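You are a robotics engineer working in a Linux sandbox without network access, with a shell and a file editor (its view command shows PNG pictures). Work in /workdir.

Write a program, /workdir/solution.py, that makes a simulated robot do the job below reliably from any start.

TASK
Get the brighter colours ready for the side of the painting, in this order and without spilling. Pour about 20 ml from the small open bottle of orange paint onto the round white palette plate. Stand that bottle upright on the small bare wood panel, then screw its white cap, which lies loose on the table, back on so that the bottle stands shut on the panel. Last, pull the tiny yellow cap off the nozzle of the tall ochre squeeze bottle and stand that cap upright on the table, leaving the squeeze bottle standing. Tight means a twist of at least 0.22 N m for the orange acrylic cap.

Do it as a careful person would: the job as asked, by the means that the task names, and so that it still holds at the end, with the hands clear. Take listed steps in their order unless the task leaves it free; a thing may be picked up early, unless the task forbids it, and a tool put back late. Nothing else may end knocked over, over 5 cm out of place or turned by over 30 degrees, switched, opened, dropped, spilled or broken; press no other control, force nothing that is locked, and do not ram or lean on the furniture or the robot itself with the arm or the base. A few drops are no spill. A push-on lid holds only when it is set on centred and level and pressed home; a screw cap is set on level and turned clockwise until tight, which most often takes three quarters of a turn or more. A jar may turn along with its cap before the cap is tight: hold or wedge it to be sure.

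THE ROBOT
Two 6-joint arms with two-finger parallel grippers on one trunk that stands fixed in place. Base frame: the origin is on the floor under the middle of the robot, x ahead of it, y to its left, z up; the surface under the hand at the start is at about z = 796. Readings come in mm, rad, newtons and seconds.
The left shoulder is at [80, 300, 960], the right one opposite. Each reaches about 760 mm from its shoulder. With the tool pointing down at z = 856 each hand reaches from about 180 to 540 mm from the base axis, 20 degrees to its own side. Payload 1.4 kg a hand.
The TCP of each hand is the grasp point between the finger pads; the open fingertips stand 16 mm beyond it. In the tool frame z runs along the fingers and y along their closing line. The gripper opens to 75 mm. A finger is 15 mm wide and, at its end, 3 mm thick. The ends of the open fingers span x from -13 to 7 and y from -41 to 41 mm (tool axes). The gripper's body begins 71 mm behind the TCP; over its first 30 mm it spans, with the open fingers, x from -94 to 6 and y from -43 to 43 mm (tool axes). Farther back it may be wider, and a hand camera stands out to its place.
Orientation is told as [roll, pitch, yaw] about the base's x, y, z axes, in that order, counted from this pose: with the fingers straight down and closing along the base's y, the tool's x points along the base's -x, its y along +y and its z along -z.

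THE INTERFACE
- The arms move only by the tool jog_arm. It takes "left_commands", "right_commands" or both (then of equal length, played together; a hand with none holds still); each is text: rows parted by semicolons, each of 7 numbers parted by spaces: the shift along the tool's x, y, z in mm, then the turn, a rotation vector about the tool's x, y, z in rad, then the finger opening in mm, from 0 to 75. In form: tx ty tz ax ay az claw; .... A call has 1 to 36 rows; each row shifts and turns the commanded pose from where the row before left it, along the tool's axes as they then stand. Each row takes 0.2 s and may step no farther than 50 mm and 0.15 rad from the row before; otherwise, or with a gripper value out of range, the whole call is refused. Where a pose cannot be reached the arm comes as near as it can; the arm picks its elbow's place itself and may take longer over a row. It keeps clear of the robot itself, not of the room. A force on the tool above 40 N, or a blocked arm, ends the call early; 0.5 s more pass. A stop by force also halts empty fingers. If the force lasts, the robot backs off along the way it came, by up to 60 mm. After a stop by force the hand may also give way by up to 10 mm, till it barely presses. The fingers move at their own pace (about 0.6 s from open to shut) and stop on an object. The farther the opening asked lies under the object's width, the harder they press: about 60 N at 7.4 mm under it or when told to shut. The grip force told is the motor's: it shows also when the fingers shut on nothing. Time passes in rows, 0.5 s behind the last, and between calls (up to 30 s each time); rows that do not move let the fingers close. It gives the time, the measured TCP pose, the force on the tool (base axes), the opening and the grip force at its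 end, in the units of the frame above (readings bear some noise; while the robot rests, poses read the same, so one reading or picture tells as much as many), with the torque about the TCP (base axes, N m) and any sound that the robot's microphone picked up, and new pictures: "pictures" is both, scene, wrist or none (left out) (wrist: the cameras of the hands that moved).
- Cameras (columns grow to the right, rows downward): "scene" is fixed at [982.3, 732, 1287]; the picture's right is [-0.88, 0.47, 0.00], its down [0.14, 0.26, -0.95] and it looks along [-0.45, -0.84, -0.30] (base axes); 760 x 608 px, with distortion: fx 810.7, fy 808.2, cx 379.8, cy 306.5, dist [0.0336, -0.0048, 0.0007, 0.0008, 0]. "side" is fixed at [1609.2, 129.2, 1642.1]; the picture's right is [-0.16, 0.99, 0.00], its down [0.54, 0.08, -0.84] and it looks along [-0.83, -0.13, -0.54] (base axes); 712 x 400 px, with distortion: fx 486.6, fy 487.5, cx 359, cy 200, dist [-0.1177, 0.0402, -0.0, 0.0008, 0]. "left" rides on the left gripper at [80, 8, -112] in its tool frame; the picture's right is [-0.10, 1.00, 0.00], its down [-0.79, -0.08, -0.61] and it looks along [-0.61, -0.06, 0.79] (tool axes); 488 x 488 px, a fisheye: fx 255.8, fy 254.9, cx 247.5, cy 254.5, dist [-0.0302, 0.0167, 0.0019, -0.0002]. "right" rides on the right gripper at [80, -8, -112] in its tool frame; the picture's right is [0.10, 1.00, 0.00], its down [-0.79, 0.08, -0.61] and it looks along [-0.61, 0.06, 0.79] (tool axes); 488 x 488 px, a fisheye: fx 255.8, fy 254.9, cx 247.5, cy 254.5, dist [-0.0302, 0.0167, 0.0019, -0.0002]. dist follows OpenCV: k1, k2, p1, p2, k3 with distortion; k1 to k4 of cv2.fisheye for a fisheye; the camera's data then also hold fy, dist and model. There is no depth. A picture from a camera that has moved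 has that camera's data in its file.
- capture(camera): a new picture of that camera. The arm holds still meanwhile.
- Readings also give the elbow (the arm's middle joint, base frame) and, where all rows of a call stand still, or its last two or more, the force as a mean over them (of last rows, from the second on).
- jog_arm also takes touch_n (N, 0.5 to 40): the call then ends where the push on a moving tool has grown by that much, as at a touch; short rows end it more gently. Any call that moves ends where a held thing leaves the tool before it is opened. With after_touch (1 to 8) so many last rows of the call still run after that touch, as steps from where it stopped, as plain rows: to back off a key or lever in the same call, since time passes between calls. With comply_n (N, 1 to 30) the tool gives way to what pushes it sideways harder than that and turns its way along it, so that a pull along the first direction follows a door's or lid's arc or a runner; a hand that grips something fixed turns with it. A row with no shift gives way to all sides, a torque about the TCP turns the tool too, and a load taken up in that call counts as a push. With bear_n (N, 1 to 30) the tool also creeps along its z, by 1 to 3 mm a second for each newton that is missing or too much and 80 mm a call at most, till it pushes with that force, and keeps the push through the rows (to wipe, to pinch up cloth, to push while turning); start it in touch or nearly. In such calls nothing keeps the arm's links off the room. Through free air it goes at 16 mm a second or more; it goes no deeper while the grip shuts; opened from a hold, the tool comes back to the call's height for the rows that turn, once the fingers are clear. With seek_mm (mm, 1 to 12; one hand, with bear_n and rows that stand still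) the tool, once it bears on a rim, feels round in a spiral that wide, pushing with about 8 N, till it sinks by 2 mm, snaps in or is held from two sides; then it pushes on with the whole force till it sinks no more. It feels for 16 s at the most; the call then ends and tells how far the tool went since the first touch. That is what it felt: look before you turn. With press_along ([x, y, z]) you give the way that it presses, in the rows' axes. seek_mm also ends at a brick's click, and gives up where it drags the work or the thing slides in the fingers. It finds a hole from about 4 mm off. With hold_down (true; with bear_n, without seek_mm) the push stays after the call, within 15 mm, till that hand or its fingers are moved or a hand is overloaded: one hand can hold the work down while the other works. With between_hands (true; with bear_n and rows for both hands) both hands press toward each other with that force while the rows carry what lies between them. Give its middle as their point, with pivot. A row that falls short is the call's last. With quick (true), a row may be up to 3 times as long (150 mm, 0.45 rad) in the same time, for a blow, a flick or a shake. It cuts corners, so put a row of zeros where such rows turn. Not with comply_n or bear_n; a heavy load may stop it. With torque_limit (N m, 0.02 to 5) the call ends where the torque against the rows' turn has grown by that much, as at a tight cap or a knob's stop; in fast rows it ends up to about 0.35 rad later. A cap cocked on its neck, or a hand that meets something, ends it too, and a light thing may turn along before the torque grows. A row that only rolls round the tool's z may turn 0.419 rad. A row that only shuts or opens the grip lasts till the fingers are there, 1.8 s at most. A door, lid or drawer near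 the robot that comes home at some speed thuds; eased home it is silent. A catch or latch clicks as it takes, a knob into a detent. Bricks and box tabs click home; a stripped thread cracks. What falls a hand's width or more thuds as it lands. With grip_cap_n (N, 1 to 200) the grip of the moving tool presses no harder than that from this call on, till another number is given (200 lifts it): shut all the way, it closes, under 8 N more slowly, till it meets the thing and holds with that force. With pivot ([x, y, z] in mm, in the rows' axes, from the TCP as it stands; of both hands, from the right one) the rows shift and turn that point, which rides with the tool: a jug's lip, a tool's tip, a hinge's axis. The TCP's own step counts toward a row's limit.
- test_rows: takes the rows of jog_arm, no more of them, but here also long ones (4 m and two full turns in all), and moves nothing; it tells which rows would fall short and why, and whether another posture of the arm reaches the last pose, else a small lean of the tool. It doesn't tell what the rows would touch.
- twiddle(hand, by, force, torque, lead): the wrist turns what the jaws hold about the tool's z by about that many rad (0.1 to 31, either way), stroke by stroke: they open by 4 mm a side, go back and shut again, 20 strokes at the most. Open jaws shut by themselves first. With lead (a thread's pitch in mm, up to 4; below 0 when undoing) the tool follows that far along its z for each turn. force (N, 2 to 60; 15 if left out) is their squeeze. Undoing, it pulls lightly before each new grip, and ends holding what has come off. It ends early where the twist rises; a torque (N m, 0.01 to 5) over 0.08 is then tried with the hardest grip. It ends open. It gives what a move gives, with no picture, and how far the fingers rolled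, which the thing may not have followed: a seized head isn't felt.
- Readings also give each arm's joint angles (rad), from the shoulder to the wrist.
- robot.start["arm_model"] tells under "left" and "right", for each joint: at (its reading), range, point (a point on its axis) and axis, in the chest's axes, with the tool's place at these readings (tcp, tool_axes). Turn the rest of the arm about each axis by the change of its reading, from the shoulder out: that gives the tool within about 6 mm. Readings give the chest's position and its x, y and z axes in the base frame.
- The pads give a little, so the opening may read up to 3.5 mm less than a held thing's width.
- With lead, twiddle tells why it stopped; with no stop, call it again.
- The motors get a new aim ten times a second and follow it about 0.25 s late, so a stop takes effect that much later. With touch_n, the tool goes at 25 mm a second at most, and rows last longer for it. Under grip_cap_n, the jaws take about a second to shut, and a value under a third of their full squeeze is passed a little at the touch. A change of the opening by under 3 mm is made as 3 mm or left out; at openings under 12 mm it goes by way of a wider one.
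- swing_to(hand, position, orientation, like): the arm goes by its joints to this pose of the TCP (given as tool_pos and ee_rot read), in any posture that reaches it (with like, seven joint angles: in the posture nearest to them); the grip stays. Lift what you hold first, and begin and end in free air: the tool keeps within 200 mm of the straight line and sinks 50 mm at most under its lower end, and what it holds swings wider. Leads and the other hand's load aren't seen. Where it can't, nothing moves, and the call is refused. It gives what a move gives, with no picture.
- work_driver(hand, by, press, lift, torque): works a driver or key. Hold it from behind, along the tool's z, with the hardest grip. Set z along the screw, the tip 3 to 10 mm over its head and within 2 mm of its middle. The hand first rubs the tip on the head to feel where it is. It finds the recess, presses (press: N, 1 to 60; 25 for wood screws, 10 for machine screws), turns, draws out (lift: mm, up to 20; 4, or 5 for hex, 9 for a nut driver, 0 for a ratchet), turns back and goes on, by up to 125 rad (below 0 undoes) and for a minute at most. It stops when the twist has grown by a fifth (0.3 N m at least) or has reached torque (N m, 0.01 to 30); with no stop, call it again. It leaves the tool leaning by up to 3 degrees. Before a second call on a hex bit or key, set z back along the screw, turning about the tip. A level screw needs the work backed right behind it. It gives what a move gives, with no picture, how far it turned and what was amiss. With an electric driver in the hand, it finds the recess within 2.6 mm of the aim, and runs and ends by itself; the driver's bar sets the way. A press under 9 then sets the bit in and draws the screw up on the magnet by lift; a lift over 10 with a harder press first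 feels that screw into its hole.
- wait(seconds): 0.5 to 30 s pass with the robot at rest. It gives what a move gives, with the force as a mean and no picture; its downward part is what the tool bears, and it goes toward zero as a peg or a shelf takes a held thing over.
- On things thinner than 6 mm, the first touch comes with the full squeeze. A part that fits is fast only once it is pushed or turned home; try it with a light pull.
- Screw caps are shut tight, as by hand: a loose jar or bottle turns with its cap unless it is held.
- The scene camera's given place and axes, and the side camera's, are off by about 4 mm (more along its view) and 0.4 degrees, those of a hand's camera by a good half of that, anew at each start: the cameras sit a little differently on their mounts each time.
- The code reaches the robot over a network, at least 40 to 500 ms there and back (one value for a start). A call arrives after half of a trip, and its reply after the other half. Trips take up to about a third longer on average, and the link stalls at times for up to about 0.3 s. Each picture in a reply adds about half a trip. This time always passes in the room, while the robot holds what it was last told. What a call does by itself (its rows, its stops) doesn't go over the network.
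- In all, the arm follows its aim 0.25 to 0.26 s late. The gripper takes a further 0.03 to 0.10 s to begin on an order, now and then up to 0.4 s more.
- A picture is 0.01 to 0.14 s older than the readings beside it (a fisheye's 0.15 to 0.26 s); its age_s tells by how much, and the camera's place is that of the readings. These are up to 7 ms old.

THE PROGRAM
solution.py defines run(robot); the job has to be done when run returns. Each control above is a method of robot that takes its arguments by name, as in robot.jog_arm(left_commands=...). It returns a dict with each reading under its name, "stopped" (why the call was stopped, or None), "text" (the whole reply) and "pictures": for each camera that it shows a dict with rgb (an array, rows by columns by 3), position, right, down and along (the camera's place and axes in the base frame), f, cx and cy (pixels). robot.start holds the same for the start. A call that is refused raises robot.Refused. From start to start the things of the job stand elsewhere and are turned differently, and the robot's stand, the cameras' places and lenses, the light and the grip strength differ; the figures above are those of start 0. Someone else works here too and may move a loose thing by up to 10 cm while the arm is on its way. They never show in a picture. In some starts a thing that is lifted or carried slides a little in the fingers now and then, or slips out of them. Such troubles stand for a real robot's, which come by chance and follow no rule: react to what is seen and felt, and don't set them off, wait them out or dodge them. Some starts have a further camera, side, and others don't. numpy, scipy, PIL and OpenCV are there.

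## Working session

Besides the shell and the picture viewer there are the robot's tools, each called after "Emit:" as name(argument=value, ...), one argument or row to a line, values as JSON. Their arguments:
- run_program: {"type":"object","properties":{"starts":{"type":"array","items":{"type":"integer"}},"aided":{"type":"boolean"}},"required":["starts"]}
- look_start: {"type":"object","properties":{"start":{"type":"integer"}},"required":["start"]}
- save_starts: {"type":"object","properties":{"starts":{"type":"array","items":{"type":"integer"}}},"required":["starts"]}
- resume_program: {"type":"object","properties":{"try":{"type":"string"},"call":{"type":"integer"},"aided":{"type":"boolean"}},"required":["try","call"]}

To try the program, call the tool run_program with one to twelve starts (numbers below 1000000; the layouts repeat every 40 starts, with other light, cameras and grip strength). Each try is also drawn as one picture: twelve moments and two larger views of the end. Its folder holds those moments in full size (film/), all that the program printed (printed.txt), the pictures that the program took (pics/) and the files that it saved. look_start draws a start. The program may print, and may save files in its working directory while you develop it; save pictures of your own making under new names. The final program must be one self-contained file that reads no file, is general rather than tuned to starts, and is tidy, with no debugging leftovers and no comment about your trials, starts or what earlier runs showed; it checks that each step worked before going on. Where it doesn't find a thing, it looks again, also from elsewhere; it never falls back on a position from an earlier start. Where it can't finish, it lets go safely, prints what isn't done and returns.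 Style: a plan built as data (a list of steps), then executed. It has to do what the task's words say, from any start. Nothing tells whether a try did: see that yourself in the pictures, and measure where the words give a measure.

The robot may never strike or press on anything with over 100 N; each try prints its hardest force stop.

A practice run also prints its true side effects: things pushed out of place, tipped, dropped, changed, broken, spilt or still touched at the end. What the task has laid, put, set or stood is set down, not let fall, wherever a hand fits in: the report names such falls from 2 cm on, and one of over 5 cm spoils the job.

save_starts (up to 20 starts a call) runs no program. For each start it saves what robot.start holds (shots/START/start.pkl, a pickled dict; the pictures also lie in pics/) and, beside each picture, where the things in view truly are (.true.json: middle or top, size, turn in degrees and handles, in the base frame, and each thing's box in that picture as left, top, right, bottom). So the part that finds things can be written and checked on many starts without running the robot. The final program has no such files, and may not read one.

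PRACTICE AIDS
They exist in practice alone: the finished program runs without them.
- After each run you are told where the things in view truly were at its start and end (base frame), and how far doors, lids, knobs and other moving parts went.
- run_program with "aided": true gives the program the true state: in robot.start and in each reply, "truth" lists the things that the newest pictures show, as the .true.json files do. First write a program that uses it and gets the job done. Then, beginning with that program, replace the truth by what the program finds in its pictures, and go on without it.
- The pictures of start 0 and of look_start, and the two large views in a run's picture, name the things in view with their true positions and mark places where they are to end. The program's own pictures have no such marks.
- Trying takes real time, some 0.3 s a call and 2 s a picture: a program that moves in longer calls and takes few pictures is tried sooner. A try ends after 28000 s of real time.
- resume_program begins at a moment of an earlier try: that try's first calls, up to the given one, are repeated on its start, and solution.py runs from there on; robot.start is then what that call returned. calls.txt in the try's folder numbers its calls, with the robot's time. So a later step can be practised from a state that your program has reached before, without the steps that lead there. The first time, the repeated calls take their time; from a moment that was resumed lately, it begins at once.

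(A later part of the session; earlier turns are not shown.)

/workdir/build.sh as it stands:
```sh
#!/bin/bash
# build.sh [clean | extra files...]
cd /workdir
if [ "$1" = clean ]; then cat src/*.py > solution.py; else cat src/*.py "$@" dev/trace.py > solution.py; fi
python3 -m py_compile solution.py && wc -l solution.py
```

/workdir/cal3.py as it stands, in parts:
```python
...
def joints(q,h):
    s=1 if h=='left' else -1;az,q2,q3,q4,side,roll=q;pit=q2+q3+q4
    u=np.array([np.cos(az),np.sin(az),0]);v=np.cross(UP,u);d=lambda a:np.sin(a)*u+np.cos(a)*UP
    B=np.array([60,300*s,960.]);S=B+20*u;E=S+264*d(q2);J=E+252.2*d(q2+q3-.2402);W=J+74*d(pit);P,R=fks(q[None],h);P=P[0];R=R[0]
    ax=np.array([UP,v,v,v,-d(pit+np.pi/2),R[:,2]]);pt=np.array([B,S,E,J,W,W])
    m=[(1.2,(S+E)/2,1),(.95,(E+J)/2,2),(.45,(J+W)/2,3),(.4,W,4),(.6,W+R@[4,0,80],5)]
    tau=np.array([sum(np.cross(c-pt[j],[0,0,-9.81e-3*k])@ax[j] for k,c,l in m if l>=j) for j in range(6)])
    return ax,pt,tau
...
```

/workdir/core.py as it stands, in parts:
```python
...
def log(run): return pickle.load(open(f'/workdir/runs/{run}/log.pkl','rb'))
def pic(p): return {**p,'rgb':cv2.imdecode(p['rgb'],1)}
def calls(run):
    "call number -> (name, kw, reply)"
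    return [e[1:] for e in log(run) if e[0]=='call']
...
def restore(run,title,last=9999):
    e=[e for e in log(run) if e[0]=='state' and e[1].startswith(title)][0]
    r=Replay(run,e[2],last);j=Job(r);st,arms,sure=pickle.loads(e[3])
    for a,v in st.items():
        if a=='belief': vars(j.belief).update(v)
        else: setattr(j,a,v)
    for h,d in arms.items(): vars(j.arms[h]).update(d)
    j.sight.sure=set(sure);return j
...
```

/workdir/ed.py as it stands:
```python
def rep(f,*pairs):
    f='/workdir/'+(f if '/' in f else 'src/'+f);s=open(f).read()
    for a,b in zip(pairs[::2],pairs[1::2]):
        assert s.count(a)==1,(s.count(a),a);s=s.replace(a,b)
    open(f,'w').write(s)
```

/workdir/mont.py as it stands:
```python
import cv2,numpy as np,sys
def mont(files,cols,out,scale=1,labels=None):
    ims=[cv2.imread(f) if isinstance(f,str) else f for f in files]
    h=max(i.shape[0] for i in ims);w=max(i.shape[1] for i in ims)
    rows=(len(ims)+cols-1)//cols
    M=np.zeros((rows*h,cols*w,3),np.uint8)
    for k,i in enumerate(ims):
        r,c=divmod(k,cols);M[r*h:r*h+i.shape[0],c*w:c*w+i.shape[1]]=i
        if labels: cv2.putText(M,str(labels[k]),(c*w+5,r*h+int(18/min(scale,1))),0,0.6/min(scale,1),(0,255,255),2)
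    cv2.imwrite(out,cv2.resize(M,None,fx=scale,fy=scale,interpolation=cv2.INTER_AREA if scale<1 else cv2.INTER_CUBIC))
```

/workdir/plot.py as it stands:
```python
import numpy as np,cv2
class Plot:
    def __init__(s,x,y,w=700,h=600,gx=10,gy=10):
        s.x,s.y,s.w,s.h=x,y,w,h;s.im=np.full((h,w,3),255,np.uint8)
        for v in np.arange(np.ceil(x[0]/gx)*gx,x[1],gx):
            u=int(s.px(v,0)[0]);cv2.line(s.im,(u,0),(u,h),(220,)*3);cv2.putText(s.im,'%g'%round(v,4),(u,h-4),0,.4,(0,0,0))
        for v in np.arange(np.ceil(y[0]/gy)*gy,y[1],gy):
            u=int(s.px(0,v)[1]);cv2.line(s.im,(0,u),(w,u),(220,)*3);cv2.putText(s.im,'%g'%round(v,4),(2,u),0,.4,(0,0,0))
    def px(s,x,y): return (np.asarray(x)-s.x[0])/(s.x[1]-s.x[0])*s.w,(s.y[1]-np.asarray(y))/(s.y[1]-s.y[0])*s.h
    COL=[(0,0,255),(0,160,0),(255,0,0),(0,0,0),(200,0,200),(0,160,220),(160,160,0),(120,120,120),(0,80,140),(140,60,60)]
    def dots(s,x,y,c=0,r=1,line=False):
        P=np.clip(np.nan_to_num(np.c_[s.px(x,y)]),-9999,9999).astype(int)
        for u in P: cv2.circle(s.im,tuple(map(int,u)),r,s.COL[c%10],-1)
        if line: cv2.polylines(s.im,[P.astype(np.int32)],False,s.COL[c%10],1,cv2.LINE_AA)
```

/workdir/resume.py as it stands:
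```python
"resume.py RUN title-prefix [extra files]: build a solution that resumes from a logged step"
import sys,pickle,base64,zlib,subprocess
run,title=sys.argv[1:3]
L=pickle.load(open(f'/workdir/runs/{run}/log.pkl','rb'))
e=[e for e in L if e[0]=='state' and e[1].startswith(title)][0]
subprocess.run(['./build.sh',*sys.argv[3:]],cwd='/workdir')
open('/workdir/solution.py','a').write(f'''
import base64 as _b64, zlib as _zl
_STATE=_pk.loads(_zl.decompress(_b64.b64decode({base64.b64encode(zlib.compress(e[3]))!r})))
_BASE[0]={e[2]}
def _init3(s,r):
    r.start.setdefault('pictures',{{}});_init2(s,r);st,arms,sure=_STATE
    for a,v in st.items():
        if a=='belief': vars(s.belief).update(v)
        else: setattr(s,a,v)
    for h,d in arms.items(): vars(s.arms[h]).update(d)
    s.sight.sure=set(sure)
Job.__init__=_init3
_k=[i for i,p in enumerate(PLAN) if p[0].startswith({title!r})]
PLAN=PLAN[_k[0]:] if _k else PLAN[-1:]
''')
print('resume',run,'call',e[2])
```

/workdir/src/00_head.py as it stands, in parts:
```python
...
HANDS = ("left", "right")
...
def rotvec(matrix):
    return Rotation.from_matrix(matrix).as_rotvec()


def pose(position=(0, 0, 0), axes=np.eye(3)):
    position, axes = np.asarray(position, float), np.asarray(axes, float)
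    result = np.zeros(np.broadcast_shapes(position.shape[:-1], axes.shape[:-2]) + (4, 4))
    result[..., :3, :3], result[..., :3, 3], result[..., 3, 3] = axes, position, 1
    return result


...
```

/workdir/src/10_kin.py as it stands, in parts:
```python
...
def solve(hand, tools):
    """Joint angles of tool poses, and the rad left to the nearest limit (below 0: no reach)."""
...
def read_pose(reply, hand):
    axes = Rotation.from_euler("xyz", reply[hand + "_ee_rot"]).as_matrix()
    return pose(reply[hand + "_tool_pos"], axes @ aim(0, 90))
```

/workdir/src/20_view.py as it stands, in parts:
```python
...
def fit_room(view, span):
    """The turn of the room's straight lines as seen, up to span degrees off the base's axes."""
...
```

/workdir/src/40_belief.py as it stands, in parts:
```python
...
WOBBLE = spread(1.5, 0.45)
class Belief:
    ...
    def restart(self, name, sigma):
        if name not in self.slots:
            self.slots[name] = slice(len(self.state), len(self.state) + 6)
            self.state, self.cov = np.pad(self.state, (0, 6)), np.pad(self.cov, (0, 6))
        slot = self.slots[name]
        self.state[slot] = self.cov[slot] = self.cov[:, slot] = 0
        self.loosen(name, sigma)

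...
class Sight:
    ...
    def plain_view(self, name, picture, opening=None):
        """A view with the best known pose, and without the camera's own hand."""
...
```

```bash
cd /workdir
cat > t16.py <<'EOF'
import core
from core import *
rows=[]
for run in sys.argv[1:]:
    L=log(run);st=[e for e in L if e[0]=='state'][-1];j=restore(run,st[1]);b=j.belief
    for h in HANDS: b.restart(h+' wobble',WOBBLE)
    for n,(k,kw,r) in enumerate(calls(run)):
        for h in HANDS:
            if h in r.get('pictures',{}) and k in('capture','start') and (h=='right' or '016' in run):
                b.joints[h]=solve(h,read_pose(r,h))[0]
                v=j.sight.plain_view(h,pic(r['pictures'][h]),r[h+'_finger_gap']);o=[]
                sat=cv2.cvtColor(cv2.GaussianBlur(v.image,(0,0),1.5)/255,cv2.COLOR_RGB2HSV)
                vivid=cv2.dilate(((sat[...,1]>.42)&(sat[...,2]>.1)).astype(np.uint8),np.ones((9,9)))
                for mode in (0,1):
                    if mode: v.clear=v.clear*(1-vivid)
                    f=fit_room(v,9)
                    o+=[f.share,f.count,np.degrees(np.linalg.norm(rotvec(f.pose[:3,:3])))] if f else [0,0,0]
                rows.append(o)
                if max(o[2],o[5])>2.5: print(run,n,h,np.array(o))
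R=np.array(rows);ims=[]
for m in (0,3):
    for c,hi,st in ((0,.8,.1),(1,250,25)):
        P=Plot((0,hi),(0,10),450,350,st,1);P.dots(R[:,m+c],R[:,m+2],0,2);ims.append(P.im)
print(len(R),np.median(R,0));mont(ims,2,'v/a.png')
EOF
time python3 t16.py 012_start0 012_start24 012_start33 016_start4 016_start16 015_start3 015_start9 010_start1 010_start6 010_start12 010_start19
```

```text
012_start0 0 right [  0.41 134.     1.28   0.47 130.     2.86]Traceback (most recent call last):
  File "/workdir/t16.py", line 10, in <module>
    b.joints[h]=solve(h,read_pose(r,h))[0]
                        ~~~~~~~~~^^^^^
  File "/workdir/src/10_kin.py", line 82, in read_pose
    axes = Rotation.from_euler("xyz", reply[hand + "_ee_rot"]).as_matrix()
                                      ~~~~~^^^^^^^^^^^^^^^^^^
KeyError: 'right_ee_rot'

real	0m1.154s
user	0m0.992s
sys	0m0.224s
```

View /workdir/v/a.png

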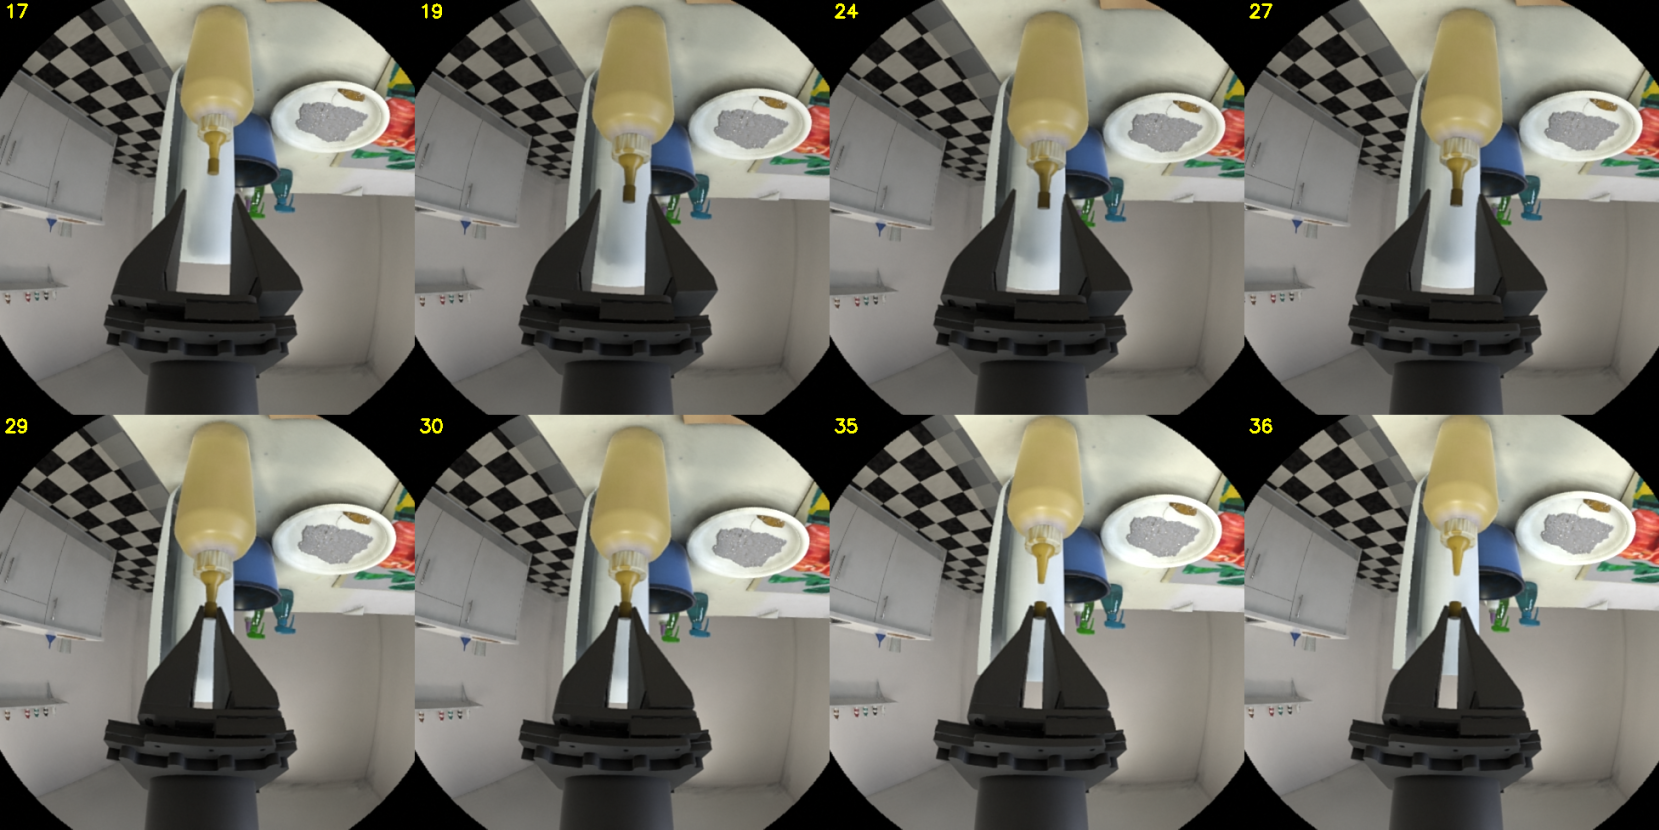

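```bash
cd /workdir && python3 - <<'EOF'
from ed import rep
rep('./t16.py','''        for h in HANDS:
            if h in r.get''','''        if 'right_ee_rot' in r: last=r
        for h in HANDS:
            if h in r.get''','read_pose(r,h)','read_pose(last,h)',"r[h+'_finger_gap']","last[h+'_finger_gap']")
EOF
time python3 t16.py 012_start0 012_start24 012_start33 016_start4 016_start16 015_start3 015_start9 010_start1 010_start6 010_start12 010_start19 && python3 -c "
import cv2;a=cv2.imread('/workdir/v/a.png');print(a.shape)"
```

```text
012_start0 0 right [  0.41 134.     1.28   0.47 130.     2.86]
012_start0 32 right [ 0.16 48.    3.99  0.17 28.    3.76]
012_start0 34 right [ 0.3  70.    5.9   0.26 37.    0.53]
012_start0 36 right [ 0.28 63.    2.49  0.3  42.    2.98]
012_start0 40 right [ 0.18 53.    8.45  0.21 33.    1.8 ]
012_start0 42 right [ 0.28 70.    0.72  0.29 40.    2.53]
012_start0 48 right [ 0.18 56.    3.39  0.22 42.    5.41]
012_start0 50 right [ 0.17 52.    3.23  0.24 42.    0.6 ]
012_start0 98 right [ 0.13 46.    3.38  0.14 23.    2.2 ]
012_start0 100 right [ 0.29 59.    0.86  0.29 37.    3.05]
012_start0 117 right [  0.31 136.     2.29   0.41 109.     2.9 ]
012_start24 0 right [  0.39 134.     2.81   0.39 129.     2.86]
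012_start24 28 right [ 0.17 63.    8.81  0.18 28.    2.26]
012_start24 30 right [ 0.18 70.    5.83  0.21 34.    8.62]
012_start24 59 right [ 0.2  77.    8.54  0.24 37.    2.54]
012_start24 66 right [ 0.32 97.    2.74  0.39 76.    2.71]
012_start24 82 right [ 0.29 97.    3.18  0.38 82.    3.26]
012_start33 32 right [ 0.2  50.    3.18  0.23 39.    3.09]
012_start33 34 right [ 0.23 54.    3.62  0.27 47.    2.64]
012_start33 60 right [ 0.16 38.    2.61  0.2  31.    5.48]
012_start33 66 right [ 0.21 57.    2.92  0.25 43.    1.87]
012_start33 68 right [ 0.27 56.    6.29  0.25 31.    6.1 ]
016_start4 28 right [ 0.27 74.    3.05  0.34 50.    2.25]
016_start4 61 right [ 0.32 81.    2.52  0.32 74.    2.48]
016_start16 133 left [  0.3  109.     2.37   0.31  98.     2.71]
015_start9 24 right [  0.3  105.     2.99   0.33  78.     2.92]
010_start1 4 right [  0.28 124.     1.85   0.35 100.     2.69]
010_start1 24 right [ 0.25 54.    4.14  0.29 42.    3.76]
010_start1 26 right [ 0.21 52.    0.44  0.26 47.    2.98]
010_start1 51 right [ 0.16 42.    7.82  0.2  32.    8.11]
010_start1 53 right [ 0.26 54.    3.32  0.3  39.    0.65]
010_start6 26 right [ 0.27 60.    6.3   0.3  44.    6.62]
010_start6 49 right [ 0.15 42.    6.97  0.18 33.    6.94]
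010_start12 18 right [ 0.31 96.    0.68  0.3  67.    3.9 ]
010_start12 20 right [ 0.28 91.    1.17  0.31 74.    8.19]
010_start12 26 right [ 0.27 80.    9.01  0.21 37.    4.98]
010_start12 28 right [ 0.21 61.    5.22  0.25 38.    1.44]
010_start12 53 right [ 0.17 51.    2.58  0.19 29.    2.27]
010_start12 57 right [ 0.26 58.    0.4   0.3  41.    3.08]
010_start19 26 right [ 0.33 87.    2.54  0.33 55.    0.67]
010_start19 32 right [ 0.26 68.    6.79  0.26 43.    2.35]
010_start19 34 right [ 0.22 57.    3.73  0.25 40.    3.77]
010_start19 56 right [ 0.18 52.    3.73  0.23 37.    2.4 ]
010_start19 58 right [ 0.2  59.    5.14  0.24 41.    5.17]
010_start19 60 right [ 0.3  66.    4.62  0.27 28.    2.21]
219 [  0.31 110.     1.1    0.38  86.     1.11]
(700, 900, 3)
real	0m44.647s
user	1m12.325s
sys	0m1.044s
```

View /workdir/v/a.png

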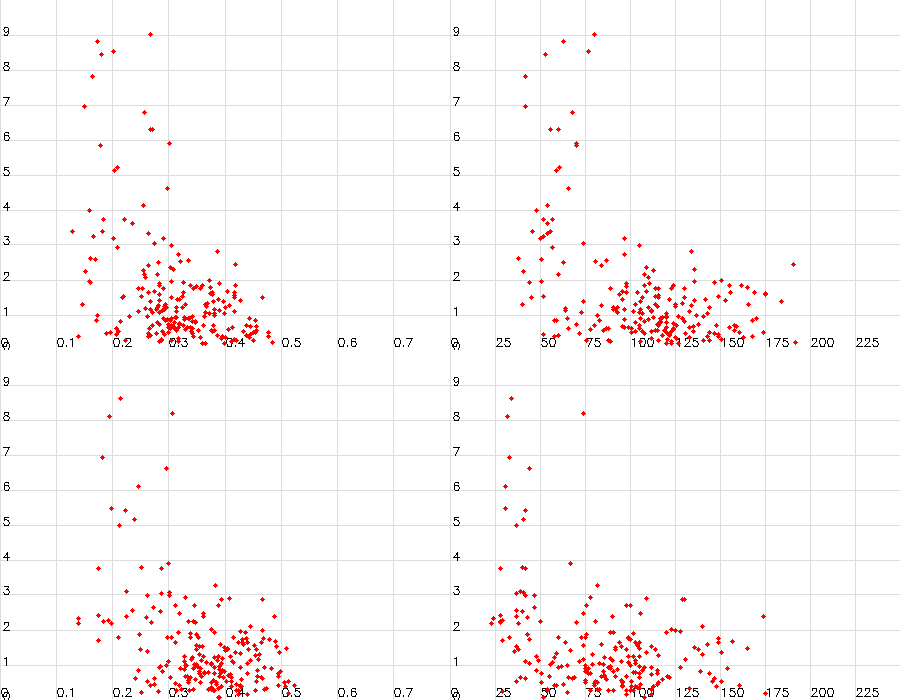

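```bash
cd /workdir && wc -l src/*.py && cat build.sh && cat src/00_head.py src/10_kin.py src/20_view.py
```

```text
  112 src/00_head.py
   83 src/10_kin.py
  191 src/20_view.py
  230 src/30_shapes.py
  244 src/40_belief.py
  186 src/50_arm.py
  137 src/60_job.py
  226 src/70_bottle.py
  124 src/80_caps.py
   21 src/90_run.py
 1554 total
#!/bin/bash
# build.sh [clean | extra files...]
cd /workdir
if [ "$1" = clean ]; then cat src/*.py > solution.py; else cat src/*.py "$@" dev/trace.py > solution.py; fi
python3 -m py_compile solution.py && wc -l solution.py
"""Pour orange paint on the palette, shut its bottle on the panel, uncap the squeeze bottle.

The arms' readings are some degrees off the truth, so a Kalman filter learns the joint
offsets and the cameras' mounts from the room's straight lines and from the outlines of
the things, and tracks those things. PLAN, at the end of the file, lists the steps.

Lengths are in mm and poses are 4 x 4 matrices in the base frame, unless told otherwise.
"""
from collections import namedtuple
from copy import copy

import cv2
import numpy as np
from scipy.spatial.transform import Rotation

HANDS = ("left", "right")
UP = np.array([0.0, 0.0, 1.0])
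TABLE_Z, PAINTING_Z, PANEL_Z = 800.0, 805.0, 809.0
OPEN = 75.0


class Failed(Exception):
    """A step did not have its effect."""


# ---------------------------------------------------------------- geometry

def unit(v):
    v = np.asarray(v, float)
    return v / (np.linalg.norm(v, axis=-1, keepdims=True) + 1e-12)


def ramp(x, a, b):
    """0 at a, 1 at b, and constant beyond them."""
    return np.clip((x - a) / (b - a), 0, 1)


def band(x, a, b, c, d):
    return np.minimum(ramp(x, a, b), ramp(x, d, c))


def rot(vector):
    vector = np.array(vector, float)
    return Rotation.from_rotvec(vector.reshape(-1, 3)).as_matrix().reshape(vector.shape + (3,))


def rotvec(matrix):
    return Rotation.from_matrix(matrix).as_rotvec()


def pose(position=(0, 0, 0), axes=np.eye(3)):
    position, axes = np.asarray(position, float), np.asarray(axes, float)
    result = np.zeros(np.broadcast_shapes(position.shape[:-1], axes.shape[:-2]) + (4, 4))
    result[..., :3, :3], result[..., :3, 3], result[..., 3, 3] = axes, position, 1
    return result


def inverse(a):
    return np.linalg.inv(a)


def carry(a, points):
    """Points given in frame a, in the frame that a is given in."""
    return np.asarray(points, float) @ a[:3, :3].T + a[:3, 3]


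def nudge(a, change):
    """Shift a pose by change[:3] and turn it in place by change[3:]."""
    return pose(a[:3, 3] + change[:3], rot(change[3:]) @ a[:3, :3])


def difference(a, b):
    """The change that nudges b to a."""
    return np.r_[a[:3, 3] - b[:3, 3], rotvec(a[:3, :3] @ b[:3, :3].T)]


def shifted(a, by):
    return pose(a[:3, 3] + by, a[:3, :3])


def swung(a, centre, vector):
    """A pose turned about a point."""
    turn = rot(vector)
    return pose(centre + turn @ (a[:3, 3] - centre), turn @ a[:3, :3])


def between(a, b, count):
    """Evenly spaced poses from a (left out) to b."""
    change, share = difference(b, a), np.arange(1, count + 1)[:, None] / count
    return pose(a[:3, 3] + share * change[:3], rot(share * change[3:]) @ a[:3, :3])


def level(heading):
    """The level unit vector at a heading in degrees."""
    return np.array([np.cos(np.radians(heading)), np.sin(np.radians(heading)), 0])


def aim(heading, dip):
    """Axes of a tool that points along a heading, dip degrees below level, jaws level."""
    along = level(heading) * np.cos(np.radians(dip)) - UP * np.sin(np.radians(dip))
    across = level(heading + 90)
    return np.column_stack([np.cross(across, along), across, along])


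def lean(a):
    """Degrees between a frame's z axis and the vertical."""
    return np.degrees(np.arccos(np.clip(a[2, 2], -1, 1)))


def spread(shift, turn):
    """Standard deviations of a pose from mm and degrees."""
    return np.r_[np.broadcast_to(shift, 3), np.radians(np.broadcast_to(turn, 3))]


# ---------------------------------------------------------------- the arms' build

SHOULDER = {"left": np.array([60.0, 300, 960]), "right": np.array([60.0, -300, 960])}
HIP, UPPER_ARM, FOREARM, WRIST_LINK, ELBOW_BEND = 20.0, 264.0, 252.2, 74.0, 0.2402
WRIST_IN_TOOL = np.array([-44.0, 0, -166.3])
JOINT_LOW = np.array([-2.5, -1.536, 0.45, -1.536, -1.536, -2.059])
JOINT_HIGH = np.array([2.5, 2.059, 3.054, 1.536, 1.536, 2.059])

# Spheres (x, y, z, radius; tool axes) round one finger, and round the body and its camera.
FINGER_SPHERES = np.array([(0, 3, 8, 8), (-6, 5, -12, 13), (-18, 9, -34, 21),
                           (-30, 14, -56, 28), (-70, 10, -70, 22)], float)
BODY_SPHERES = np.array([(-20, 25, -86, 28), (-20, -25, -86, 28), (-68, 25, -86, 28),
                         (-68, -25, -86, 28), (-44, 0, -118, 36), (-44, 0, -160, 38),
                         (15, 0, -130, 12), (45, 0, -126, 12), (86, 0, -119, 20)], float)


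def link(joints, angle):
    """Unit vectors in the arm's plane, at an angle from the vertical."""
    out = np.stack([np.cos(joints[..., 0]), np.sin(joints[..., 0]), 0 * angle], -1)
    return np.sin(angle)[..., None] * out + np.cos(angle)[..., None] * UP


def joint_points(hand, joints):
    """The shoulder, the elbow, the forearm's end and the wrist."""
    _, second, third, fourth = np.moveaxis(joints[..., :4], -1, 0)
    shoulder = SHOULDER[hand] + HIP * link(joints, 0 * second + np.pi / 2)
    elbow = shoulder + UPPER_ARM * link(joints, second)
    end = elbow + FOREARM * link(joints, second + third - ELBOW_BEND)
    return shoulder, elbow, end, end + WRIST_LINK * link(joints, second + third + fourth)


def forward(hand, joints):
    """Tool poses of joint angles."""
    angles = np.stack([joints[..., 0], joints[..., 1:4].sum(-1), -joints[..., 4]], -1)
    axes = Rotation.from_euler("ZYX", angles).as_matrix() @ rot(joints[..., 5:] * UP)
    return pose(joint_points(hand, joints)[3] - axes @ WRIST_IN_TOOL, axes)


def solve(hand, tools):
    """Joint angles of tool poses, and the rad left to the nearest limit (below 0: no reach)."""
    wrist = tools[..., :3, 3] + tools[..., :3, :3] @ WRIST_IN_TOOL - SHOULDER[hand]
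    first = np.arctan2(wrist[..., 1], wrist[..., 0])
    local = rot(-first[..., None] * UP) @ tools[..., :3, :3]
    side = np.arcsin(np.clip(local[..., 1, 2], -1, 1))
    pitch = np.arctan2(local[..., 0, 2], local[..., 2, 2]) % (2 * np.pi)
    out = np.hypot(wrist[..., 0], wrist[..., 1]) - HIP - WRIST_LINK * np.sin(pitch)
    up = wrist[..., 2] - WRIST_LINK * np.cos(pitch)
    cosine = (out ** 2 + up ** 2 - UPPER_ARM ** 2 - FOREARM ** 2) / (2 * UPPER_ARM * FOREARM)
    bend = np.arccos(np.clip(cosine, -1, 1))
    second = np.arctan2(out, up) - np.arctan2(FOREARM * np.sin(bend),
                                              UPPER_ARM + FOREARM * np.cos(bend))
    third = bend + ELBOW_BEND
    rolled = rot(side[..., None] * [1, 0, 0]) @ rot(pitch[..., None] * [0, -1, 0]) @ local
    roll = np.arctan2(rolled[..., 1, 0], rolled[..., 0, 0])
    joints = np.stack([first, second, third, pitch - second - third, side, roll], -1)
    margin = np.minimum(joints - JOINT_LOW, JOINT_HIGH - joints).min(-1)
    return joints, margin - np.maximum(cosine - 1, 0)


def arm_spheres(hand, joints):
    """Spheres round the links of an arm."""
    shoulder, elbow, end, wrist = joint_points(hand, joints)
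    forearm = joints[..., 1] + joints[..., 2]
    knee = elbow + 60 * link(joints, forearm - np.pi / 2) + 50 * link(joints, forearm)
    motor = link(joints, forearm + joints[..., 3] - np.pi / 2)
    centres = [shoulder + (elbow - shoulder) * share for share in (0.4, 0.6, 0.8, 1)]
    centres += [knee + (end - knee) * share for share in (0, 0.25, 0.5, 0.75, 1)]
    centres += [wrist + 45 * motor, (end + wrist) / 2 + 40 * motor]
    radii = np.array([36, 36, 36, 48, 45, 34, 34, 34, 42, 42, 36.0])
    centres = np.stack(centres, -2)
    return np.concatenate([centres, 0 * centres[..., :1] + radii[:, None]], -1)


def hand_spheres(opening):
    finger = FINGER_SPHERES + [0, opening / 2, 0, 0]
    return np.vstack([finger, finger * [1, -1, 1, 1], BODY_SPHERES])


def read_pose(reply, hand):
    axes = Rotation.from_euler("xyz", reply[hand + "_ee_rot"]).as_matrix()
    return pose(reply[hand + "_tool_pos"], axes @ aim(0, 90))


# ---------------------------------------------------------------- pictures

def sample(image, pixels):
    """The image's values at an array of (column, row) places."""
    flat = pixels.reshape(-1, 2).astype(np.float32)
    padded = np.vstack([flat, np.zeros((1024 - len(flat) % 1024, 2), np.float32)])
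    values = cv2.remap(image, padded.reshape(-1, 1024, 2), None, cv2.INTER_LINEAR,
                       borderMode=cv2.BORDER_REPLICATE)
    return values.reshape((-1,) + image.shape[2:])[:len(flat)].reshape(
        pixels.shape[:-1] + image.shape[2:])


def white_gain(rgb):
    """Channel gains that make the picture's commonest pale colour neutral."""
    colours = cv2.blur(rgb, (5, 5)).reshape(-1, 3)[::7].astype(float) + 1
    logs = np.log(colours[(colours.min(1) > 60) & (colours.max(1) < 245)])
    logs -= logs.mean(1, keepdims=True)
    cast = np.zeros(3)
    for width in (0.15, 0.08, 0.06):
        near = logs[np.abs(logs - cast).max(1) < width]
        if len(near):
            cast = np.median(near, 0)
    return np.exp(-cast).astype(np.float32)


class View:
    """One picture, with its lens, its camera's pose and maps of the colours that matter."""

    def __init__(self, name, picture):
        self.name, self.rgb = name, picture["rgb"]
        left, _, right = np.linalg.svd(
            np.column_stack([picture[axis] for axis in ("right", "down", "along")]))
        self.told = self.pose = pose(picture["position"], left @ right)
        self.focal = np.array([picture["f"], picture.get("fy", picture["f"])])
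        self.centre = np.array([picture["cx"], picture["cy"]])
        self.dist = np.array(picture.get("dist", np.zeros(5)), float)
        self.fisheye = picture.get("model") == "fisheye"

        self.image = self.rgb.astype(np.float32) * white_gain(self.rgb)
        smooth = cv2.GaussianBlur(self.image, (0, 0), 0.8)
        hue, sat, value = cv2.split(cv2.cvtColor(smooth / 255, cv2.COLOR_RGB2HSV))
        hue, lit = np.where(hue > 300, hue - 360, hue), ramp(value, 0.06, 0.12)
        self.logs = np.log(smooth + 10)
        self.like = {
            "orange": band(hue, -2, 5, 22, 28) * ramp(sat, 0.3, 0.45) * lit,
            "ochre": band(hue, 37, 41, 56, 64) * ramp(sat, 0.2, 0.28) * lit,
            "wood": band(hue, 18, 24, 38, 42) * band(sat, 0.15, 0.23, 0.55, 0.7) * lit,
            "blue": band(hue, 195, 205, 235, 250) * ramp(sat, 0.3, 0.45),
            "white": ramp(sat, 0.26, 0.18) * ramp(value, 0.2, 0.35),
        }

        self.clear = np.zeros(self.rgb.shape[:2], np.float32)
        self.clear[3:-3, 3:-3] = 1
        if self.fisheye:
            rows, columns = np.indices(self.clear.shape)
            self.clear *= np.hypot(columns - self.centre[0], rows - self.centre[1]) < 1.04 * self.focal[0]
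        self.framed = self.clear.copy()

    @property
    def eye(self):
        return self.pose[:3, 3]

    def lens(self, local):
        """Pixels of points given in the camera's axes."""
        k = self.dist
        if self.fisheye:
            off = np.hypot(local[..., 0], local[..., 1]) + 1e-9
            angle = np.minimum(np.arctan2(off, local[..., 2]), 1.5)
            square = angle * angle
            gain = 1 + square * (k[0] + square * (k[1] + square * (k[2] + square * k[3])))
            return local[..., :2] * (angle * gain / off)[..., None] * self.focal + self.centre
        depth = np.maximum(local[..., 2], 1e-3)
        x, y = np.clip(local[..., 0] / depth, -1, 1), np.clip(local[..., 1] / depth, -1, 1)
        square = x * x + y * y
        gain = 1 + square * (k[0] + square * (k[1] + square * k[4]))
        bent = np.stack([x * gain + 2 * k[2] * x * y + k[3] * (square + 2 * x * x),
                         y * gain + 2 * k[3] * x * y + k[2] * (square + 2 * y * y)], -1)
        return bent * self.focal + self.centre

    def pixel(self, points):
        return self.lens((np.asarray(points, float) - self.eye) @ self.pose[:3, :3])

    def ray(self, pixels):
        """Unit directions of pixels, in the base frame."""
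        flat = (pixels - self.centre) / self.focal
        for _ in range(8):
            if self.fisheye:
                angle = np.linalg.norm(flat, axis=-1, keepdims=True)
                local = np.concatenate([flat * np.sinc(angle / np.pi), np.cos(angle)], -1)
            else:
                local = np.concatenate([flat, np.ones_like(flat[..., :1])], -1)
            flat = flat + (pixels - self.lens(local)) / self.focal
        return unit(local) @ self.pose[:3, :3].T

    def hide(self, points, rim=2):
        """Leave out of all later fits what lies in the convex outline of some points."""
        hull = cv2.convexHull(np.round(self.pixel(points)).astype(np.int32))
        cv2.fillConvexPoly(self.clear, hull, 0)
        cv2.polylines(self.clear, [hull], True, 0, 2 * rim + 1)


Fit = namedtuple("Fit", "pose information share count")


def fit_room(view, span):
    """The turn of the room's straight lines as seen, up to span degrees off the base's axes."""
    grey = cv2.cvtColor(view.rgb, cv2.COLOR_RGB2GRAY).astype(np.float32)
    grey = np.clip(grey * 230 / np.percentile(grey, 98), 0, 255).astype(np.uint8)
    found = cv2.createLineSegmentDetector(cv2.LSD_REFINE_STD, 0.8, 0.6, 1.0).detect(grey)[0]
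    if found is None:
        return None
    lines = found.reshape(-1, 2, 2).astype(float)
    length = np.linalg.norm(lines[:, 0] - lines[:, 1], axis=1)
    usable = (length > 9) & (sample(cv2.erode(view.clear, np.ones((7, 7))), lines.mean(1)) > 0.5)
    if usable.sum() < 10:
        return None
    ends, length = view.ray(lines[usable]), length[usable]
    normal, middle = unit(np.cross(ends[:, 0], ends[:, 1])), unit(ends.sum(1))
    leverage = np.maximum(np.sqrt(1 - middle ** 2), 0.2)

    steps = np.arange(-np.ceil(span), span + 0.1)
    turns = np.stack(np.meshgrid(steps, steps, steps), -1).reshape(-1, 3)
    turns = rot(np.radians(turns[np.linalg.norm(turns, axis=1) <= span]))
    misses = (np.abs(normal @ turns) / leverage).min(-1) / np.hypot(0.012, 0.3 / length)
    axes = turns[(np.exp(-0.5 * misses ** 2) @ np.minimum(length, 60)).argmax()]

    index = np.arange(len(length))
    for noise in [0.006] * 5 + [0.003] * 10:
        sigma = np.hypot(noise, 0.25 / length)
        misses = normal @ axes / leverage
        nearest = np.abs(misses).argmin(1)
        miss = misses[index, nearest]
        slope = np.cross(axes.T[nearest], normal) / leverage[index, nearest, None]
        weight = (1 + (miss / sigma / 2) ** 2) ** -2 / sigma ** 2
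        information = slope.T @ (slope * weight[:, None]) + np.eye(3) * 100
        axes = rot(-np.linalg.solve(information, slope.T @ (weight * miss))) @ axes
    full = np.eye(6) * 1e-8
    full[3:, 3:] = information / 4
    agree = np.abs(miss) < 2.5 * sigma
    return Fit(pose(axes=axes), full, agree.mean(), agree.sum())


def edge_strength(view, pixels, normals, reach, colour, plain):
    """How much like the edge of a thing the picture looks along each outward normal."""
    steps = np.arange(-reach - 2, reach + 2.01, 0.5)
    places = pixels[:, None] + steps[:, None] * normals[:, None]
    along = (normals[:, ::-1] * [1, -1])[:, None]
    values = 16 * np.sqrt(sum(sample(view.image, places + k * along) for k in (-1, 0, 1)) / 3 + 8)
    change = np.zeros(values.shape[:2], np.float32)
    change[:, 1:-1] = ((values[:, 2:] - values[:, :-2]) ** 2).sum(-1)
    strength = (change / (cv2.blur(change, (13, 1)) + 40)) ** 2
    if colour in view.like and colour != "white":
        inside = sample(view.like[colour], places - 2 * normals[:, None])
        outside = sample(view.like[colour], places + 2.5 * normals[:, None])
        strength *= np.where(plain[:, None], 0.3, 0.04 + inside * (1 - 0.8 * outside))
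    return steps, strength


def fit_outline(view, shape, guess, slack, reach=5.0):
    """Move a shape from a guessed pose, within slack, till its outline lies on edges."""
    prior = np.diag(np.r_[slack, 0.4] ** -2.0)
    place, swell = guess, 0.0
    for sigma in np.geomspace(reach, 0.7, 5):
        points, outward, plain = shape.outline(place, view.eye)
        seen = sample(view.framed if shape.own else view.clear, view.pixel(points)) > 0.5
        if seen.sum() < 8:
            return None
        points, outward, plain = points[seen], outward[seen], plain[seen]
        pixels = view.pixel(points)
        motion = np.stack([10 * (view.pixel(points + 0.1 * axis) - pixels) for axis in np.eye(3)], -1)
        tangents = np.einsum("nij,nj->ni", motion, np.cross(outward, unit(points - view.eye)))
        normals = unit(tangents)[:, ::-1] * [1, -1]
        normals *= np.sign(np.einsum("ni,nij,nj->n", normals, motion, outward))[:, None]
        shift = np.einsum("ni,nij->nj", normals, motion)
        slope = np.column_stack([shift, np.cross(points - place[:3, 3], shift), np.ones(len(shift))])
        steps, strength = edge_strength(view, pixels + swell * normals, normals,
                                        int(3 * sigma + 2), shape.colour, plain)
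        so_far, change = np.r_[difference(place, guess), swell], np.zeros(7)
        for _ in range(6):
            votes = strength * np.exp(-0.5 * ((steps - (slope @ change)[:, None]) / sigma) ** 2)
            support = votes.sum(1)
            weight = support / (support + 0.5) / sigma ** 2
            information = slope.T @ (slope * weight[:, None]) + prior
            wanted = votes @ steps / (support + 1e-9)
            change = np.linalg.solve(information, slope.T @ (weight * wanted) - prior @ so_far)
        place, swell = nudge(place, change[:6]), swell + change[6]
    good = support > 0.6
    information = inverse(inverse(information)[:6, :6])
    return Fit(place, information, good.sum() / max(seen.sum(), len(seen) / 2), good.sum())
```

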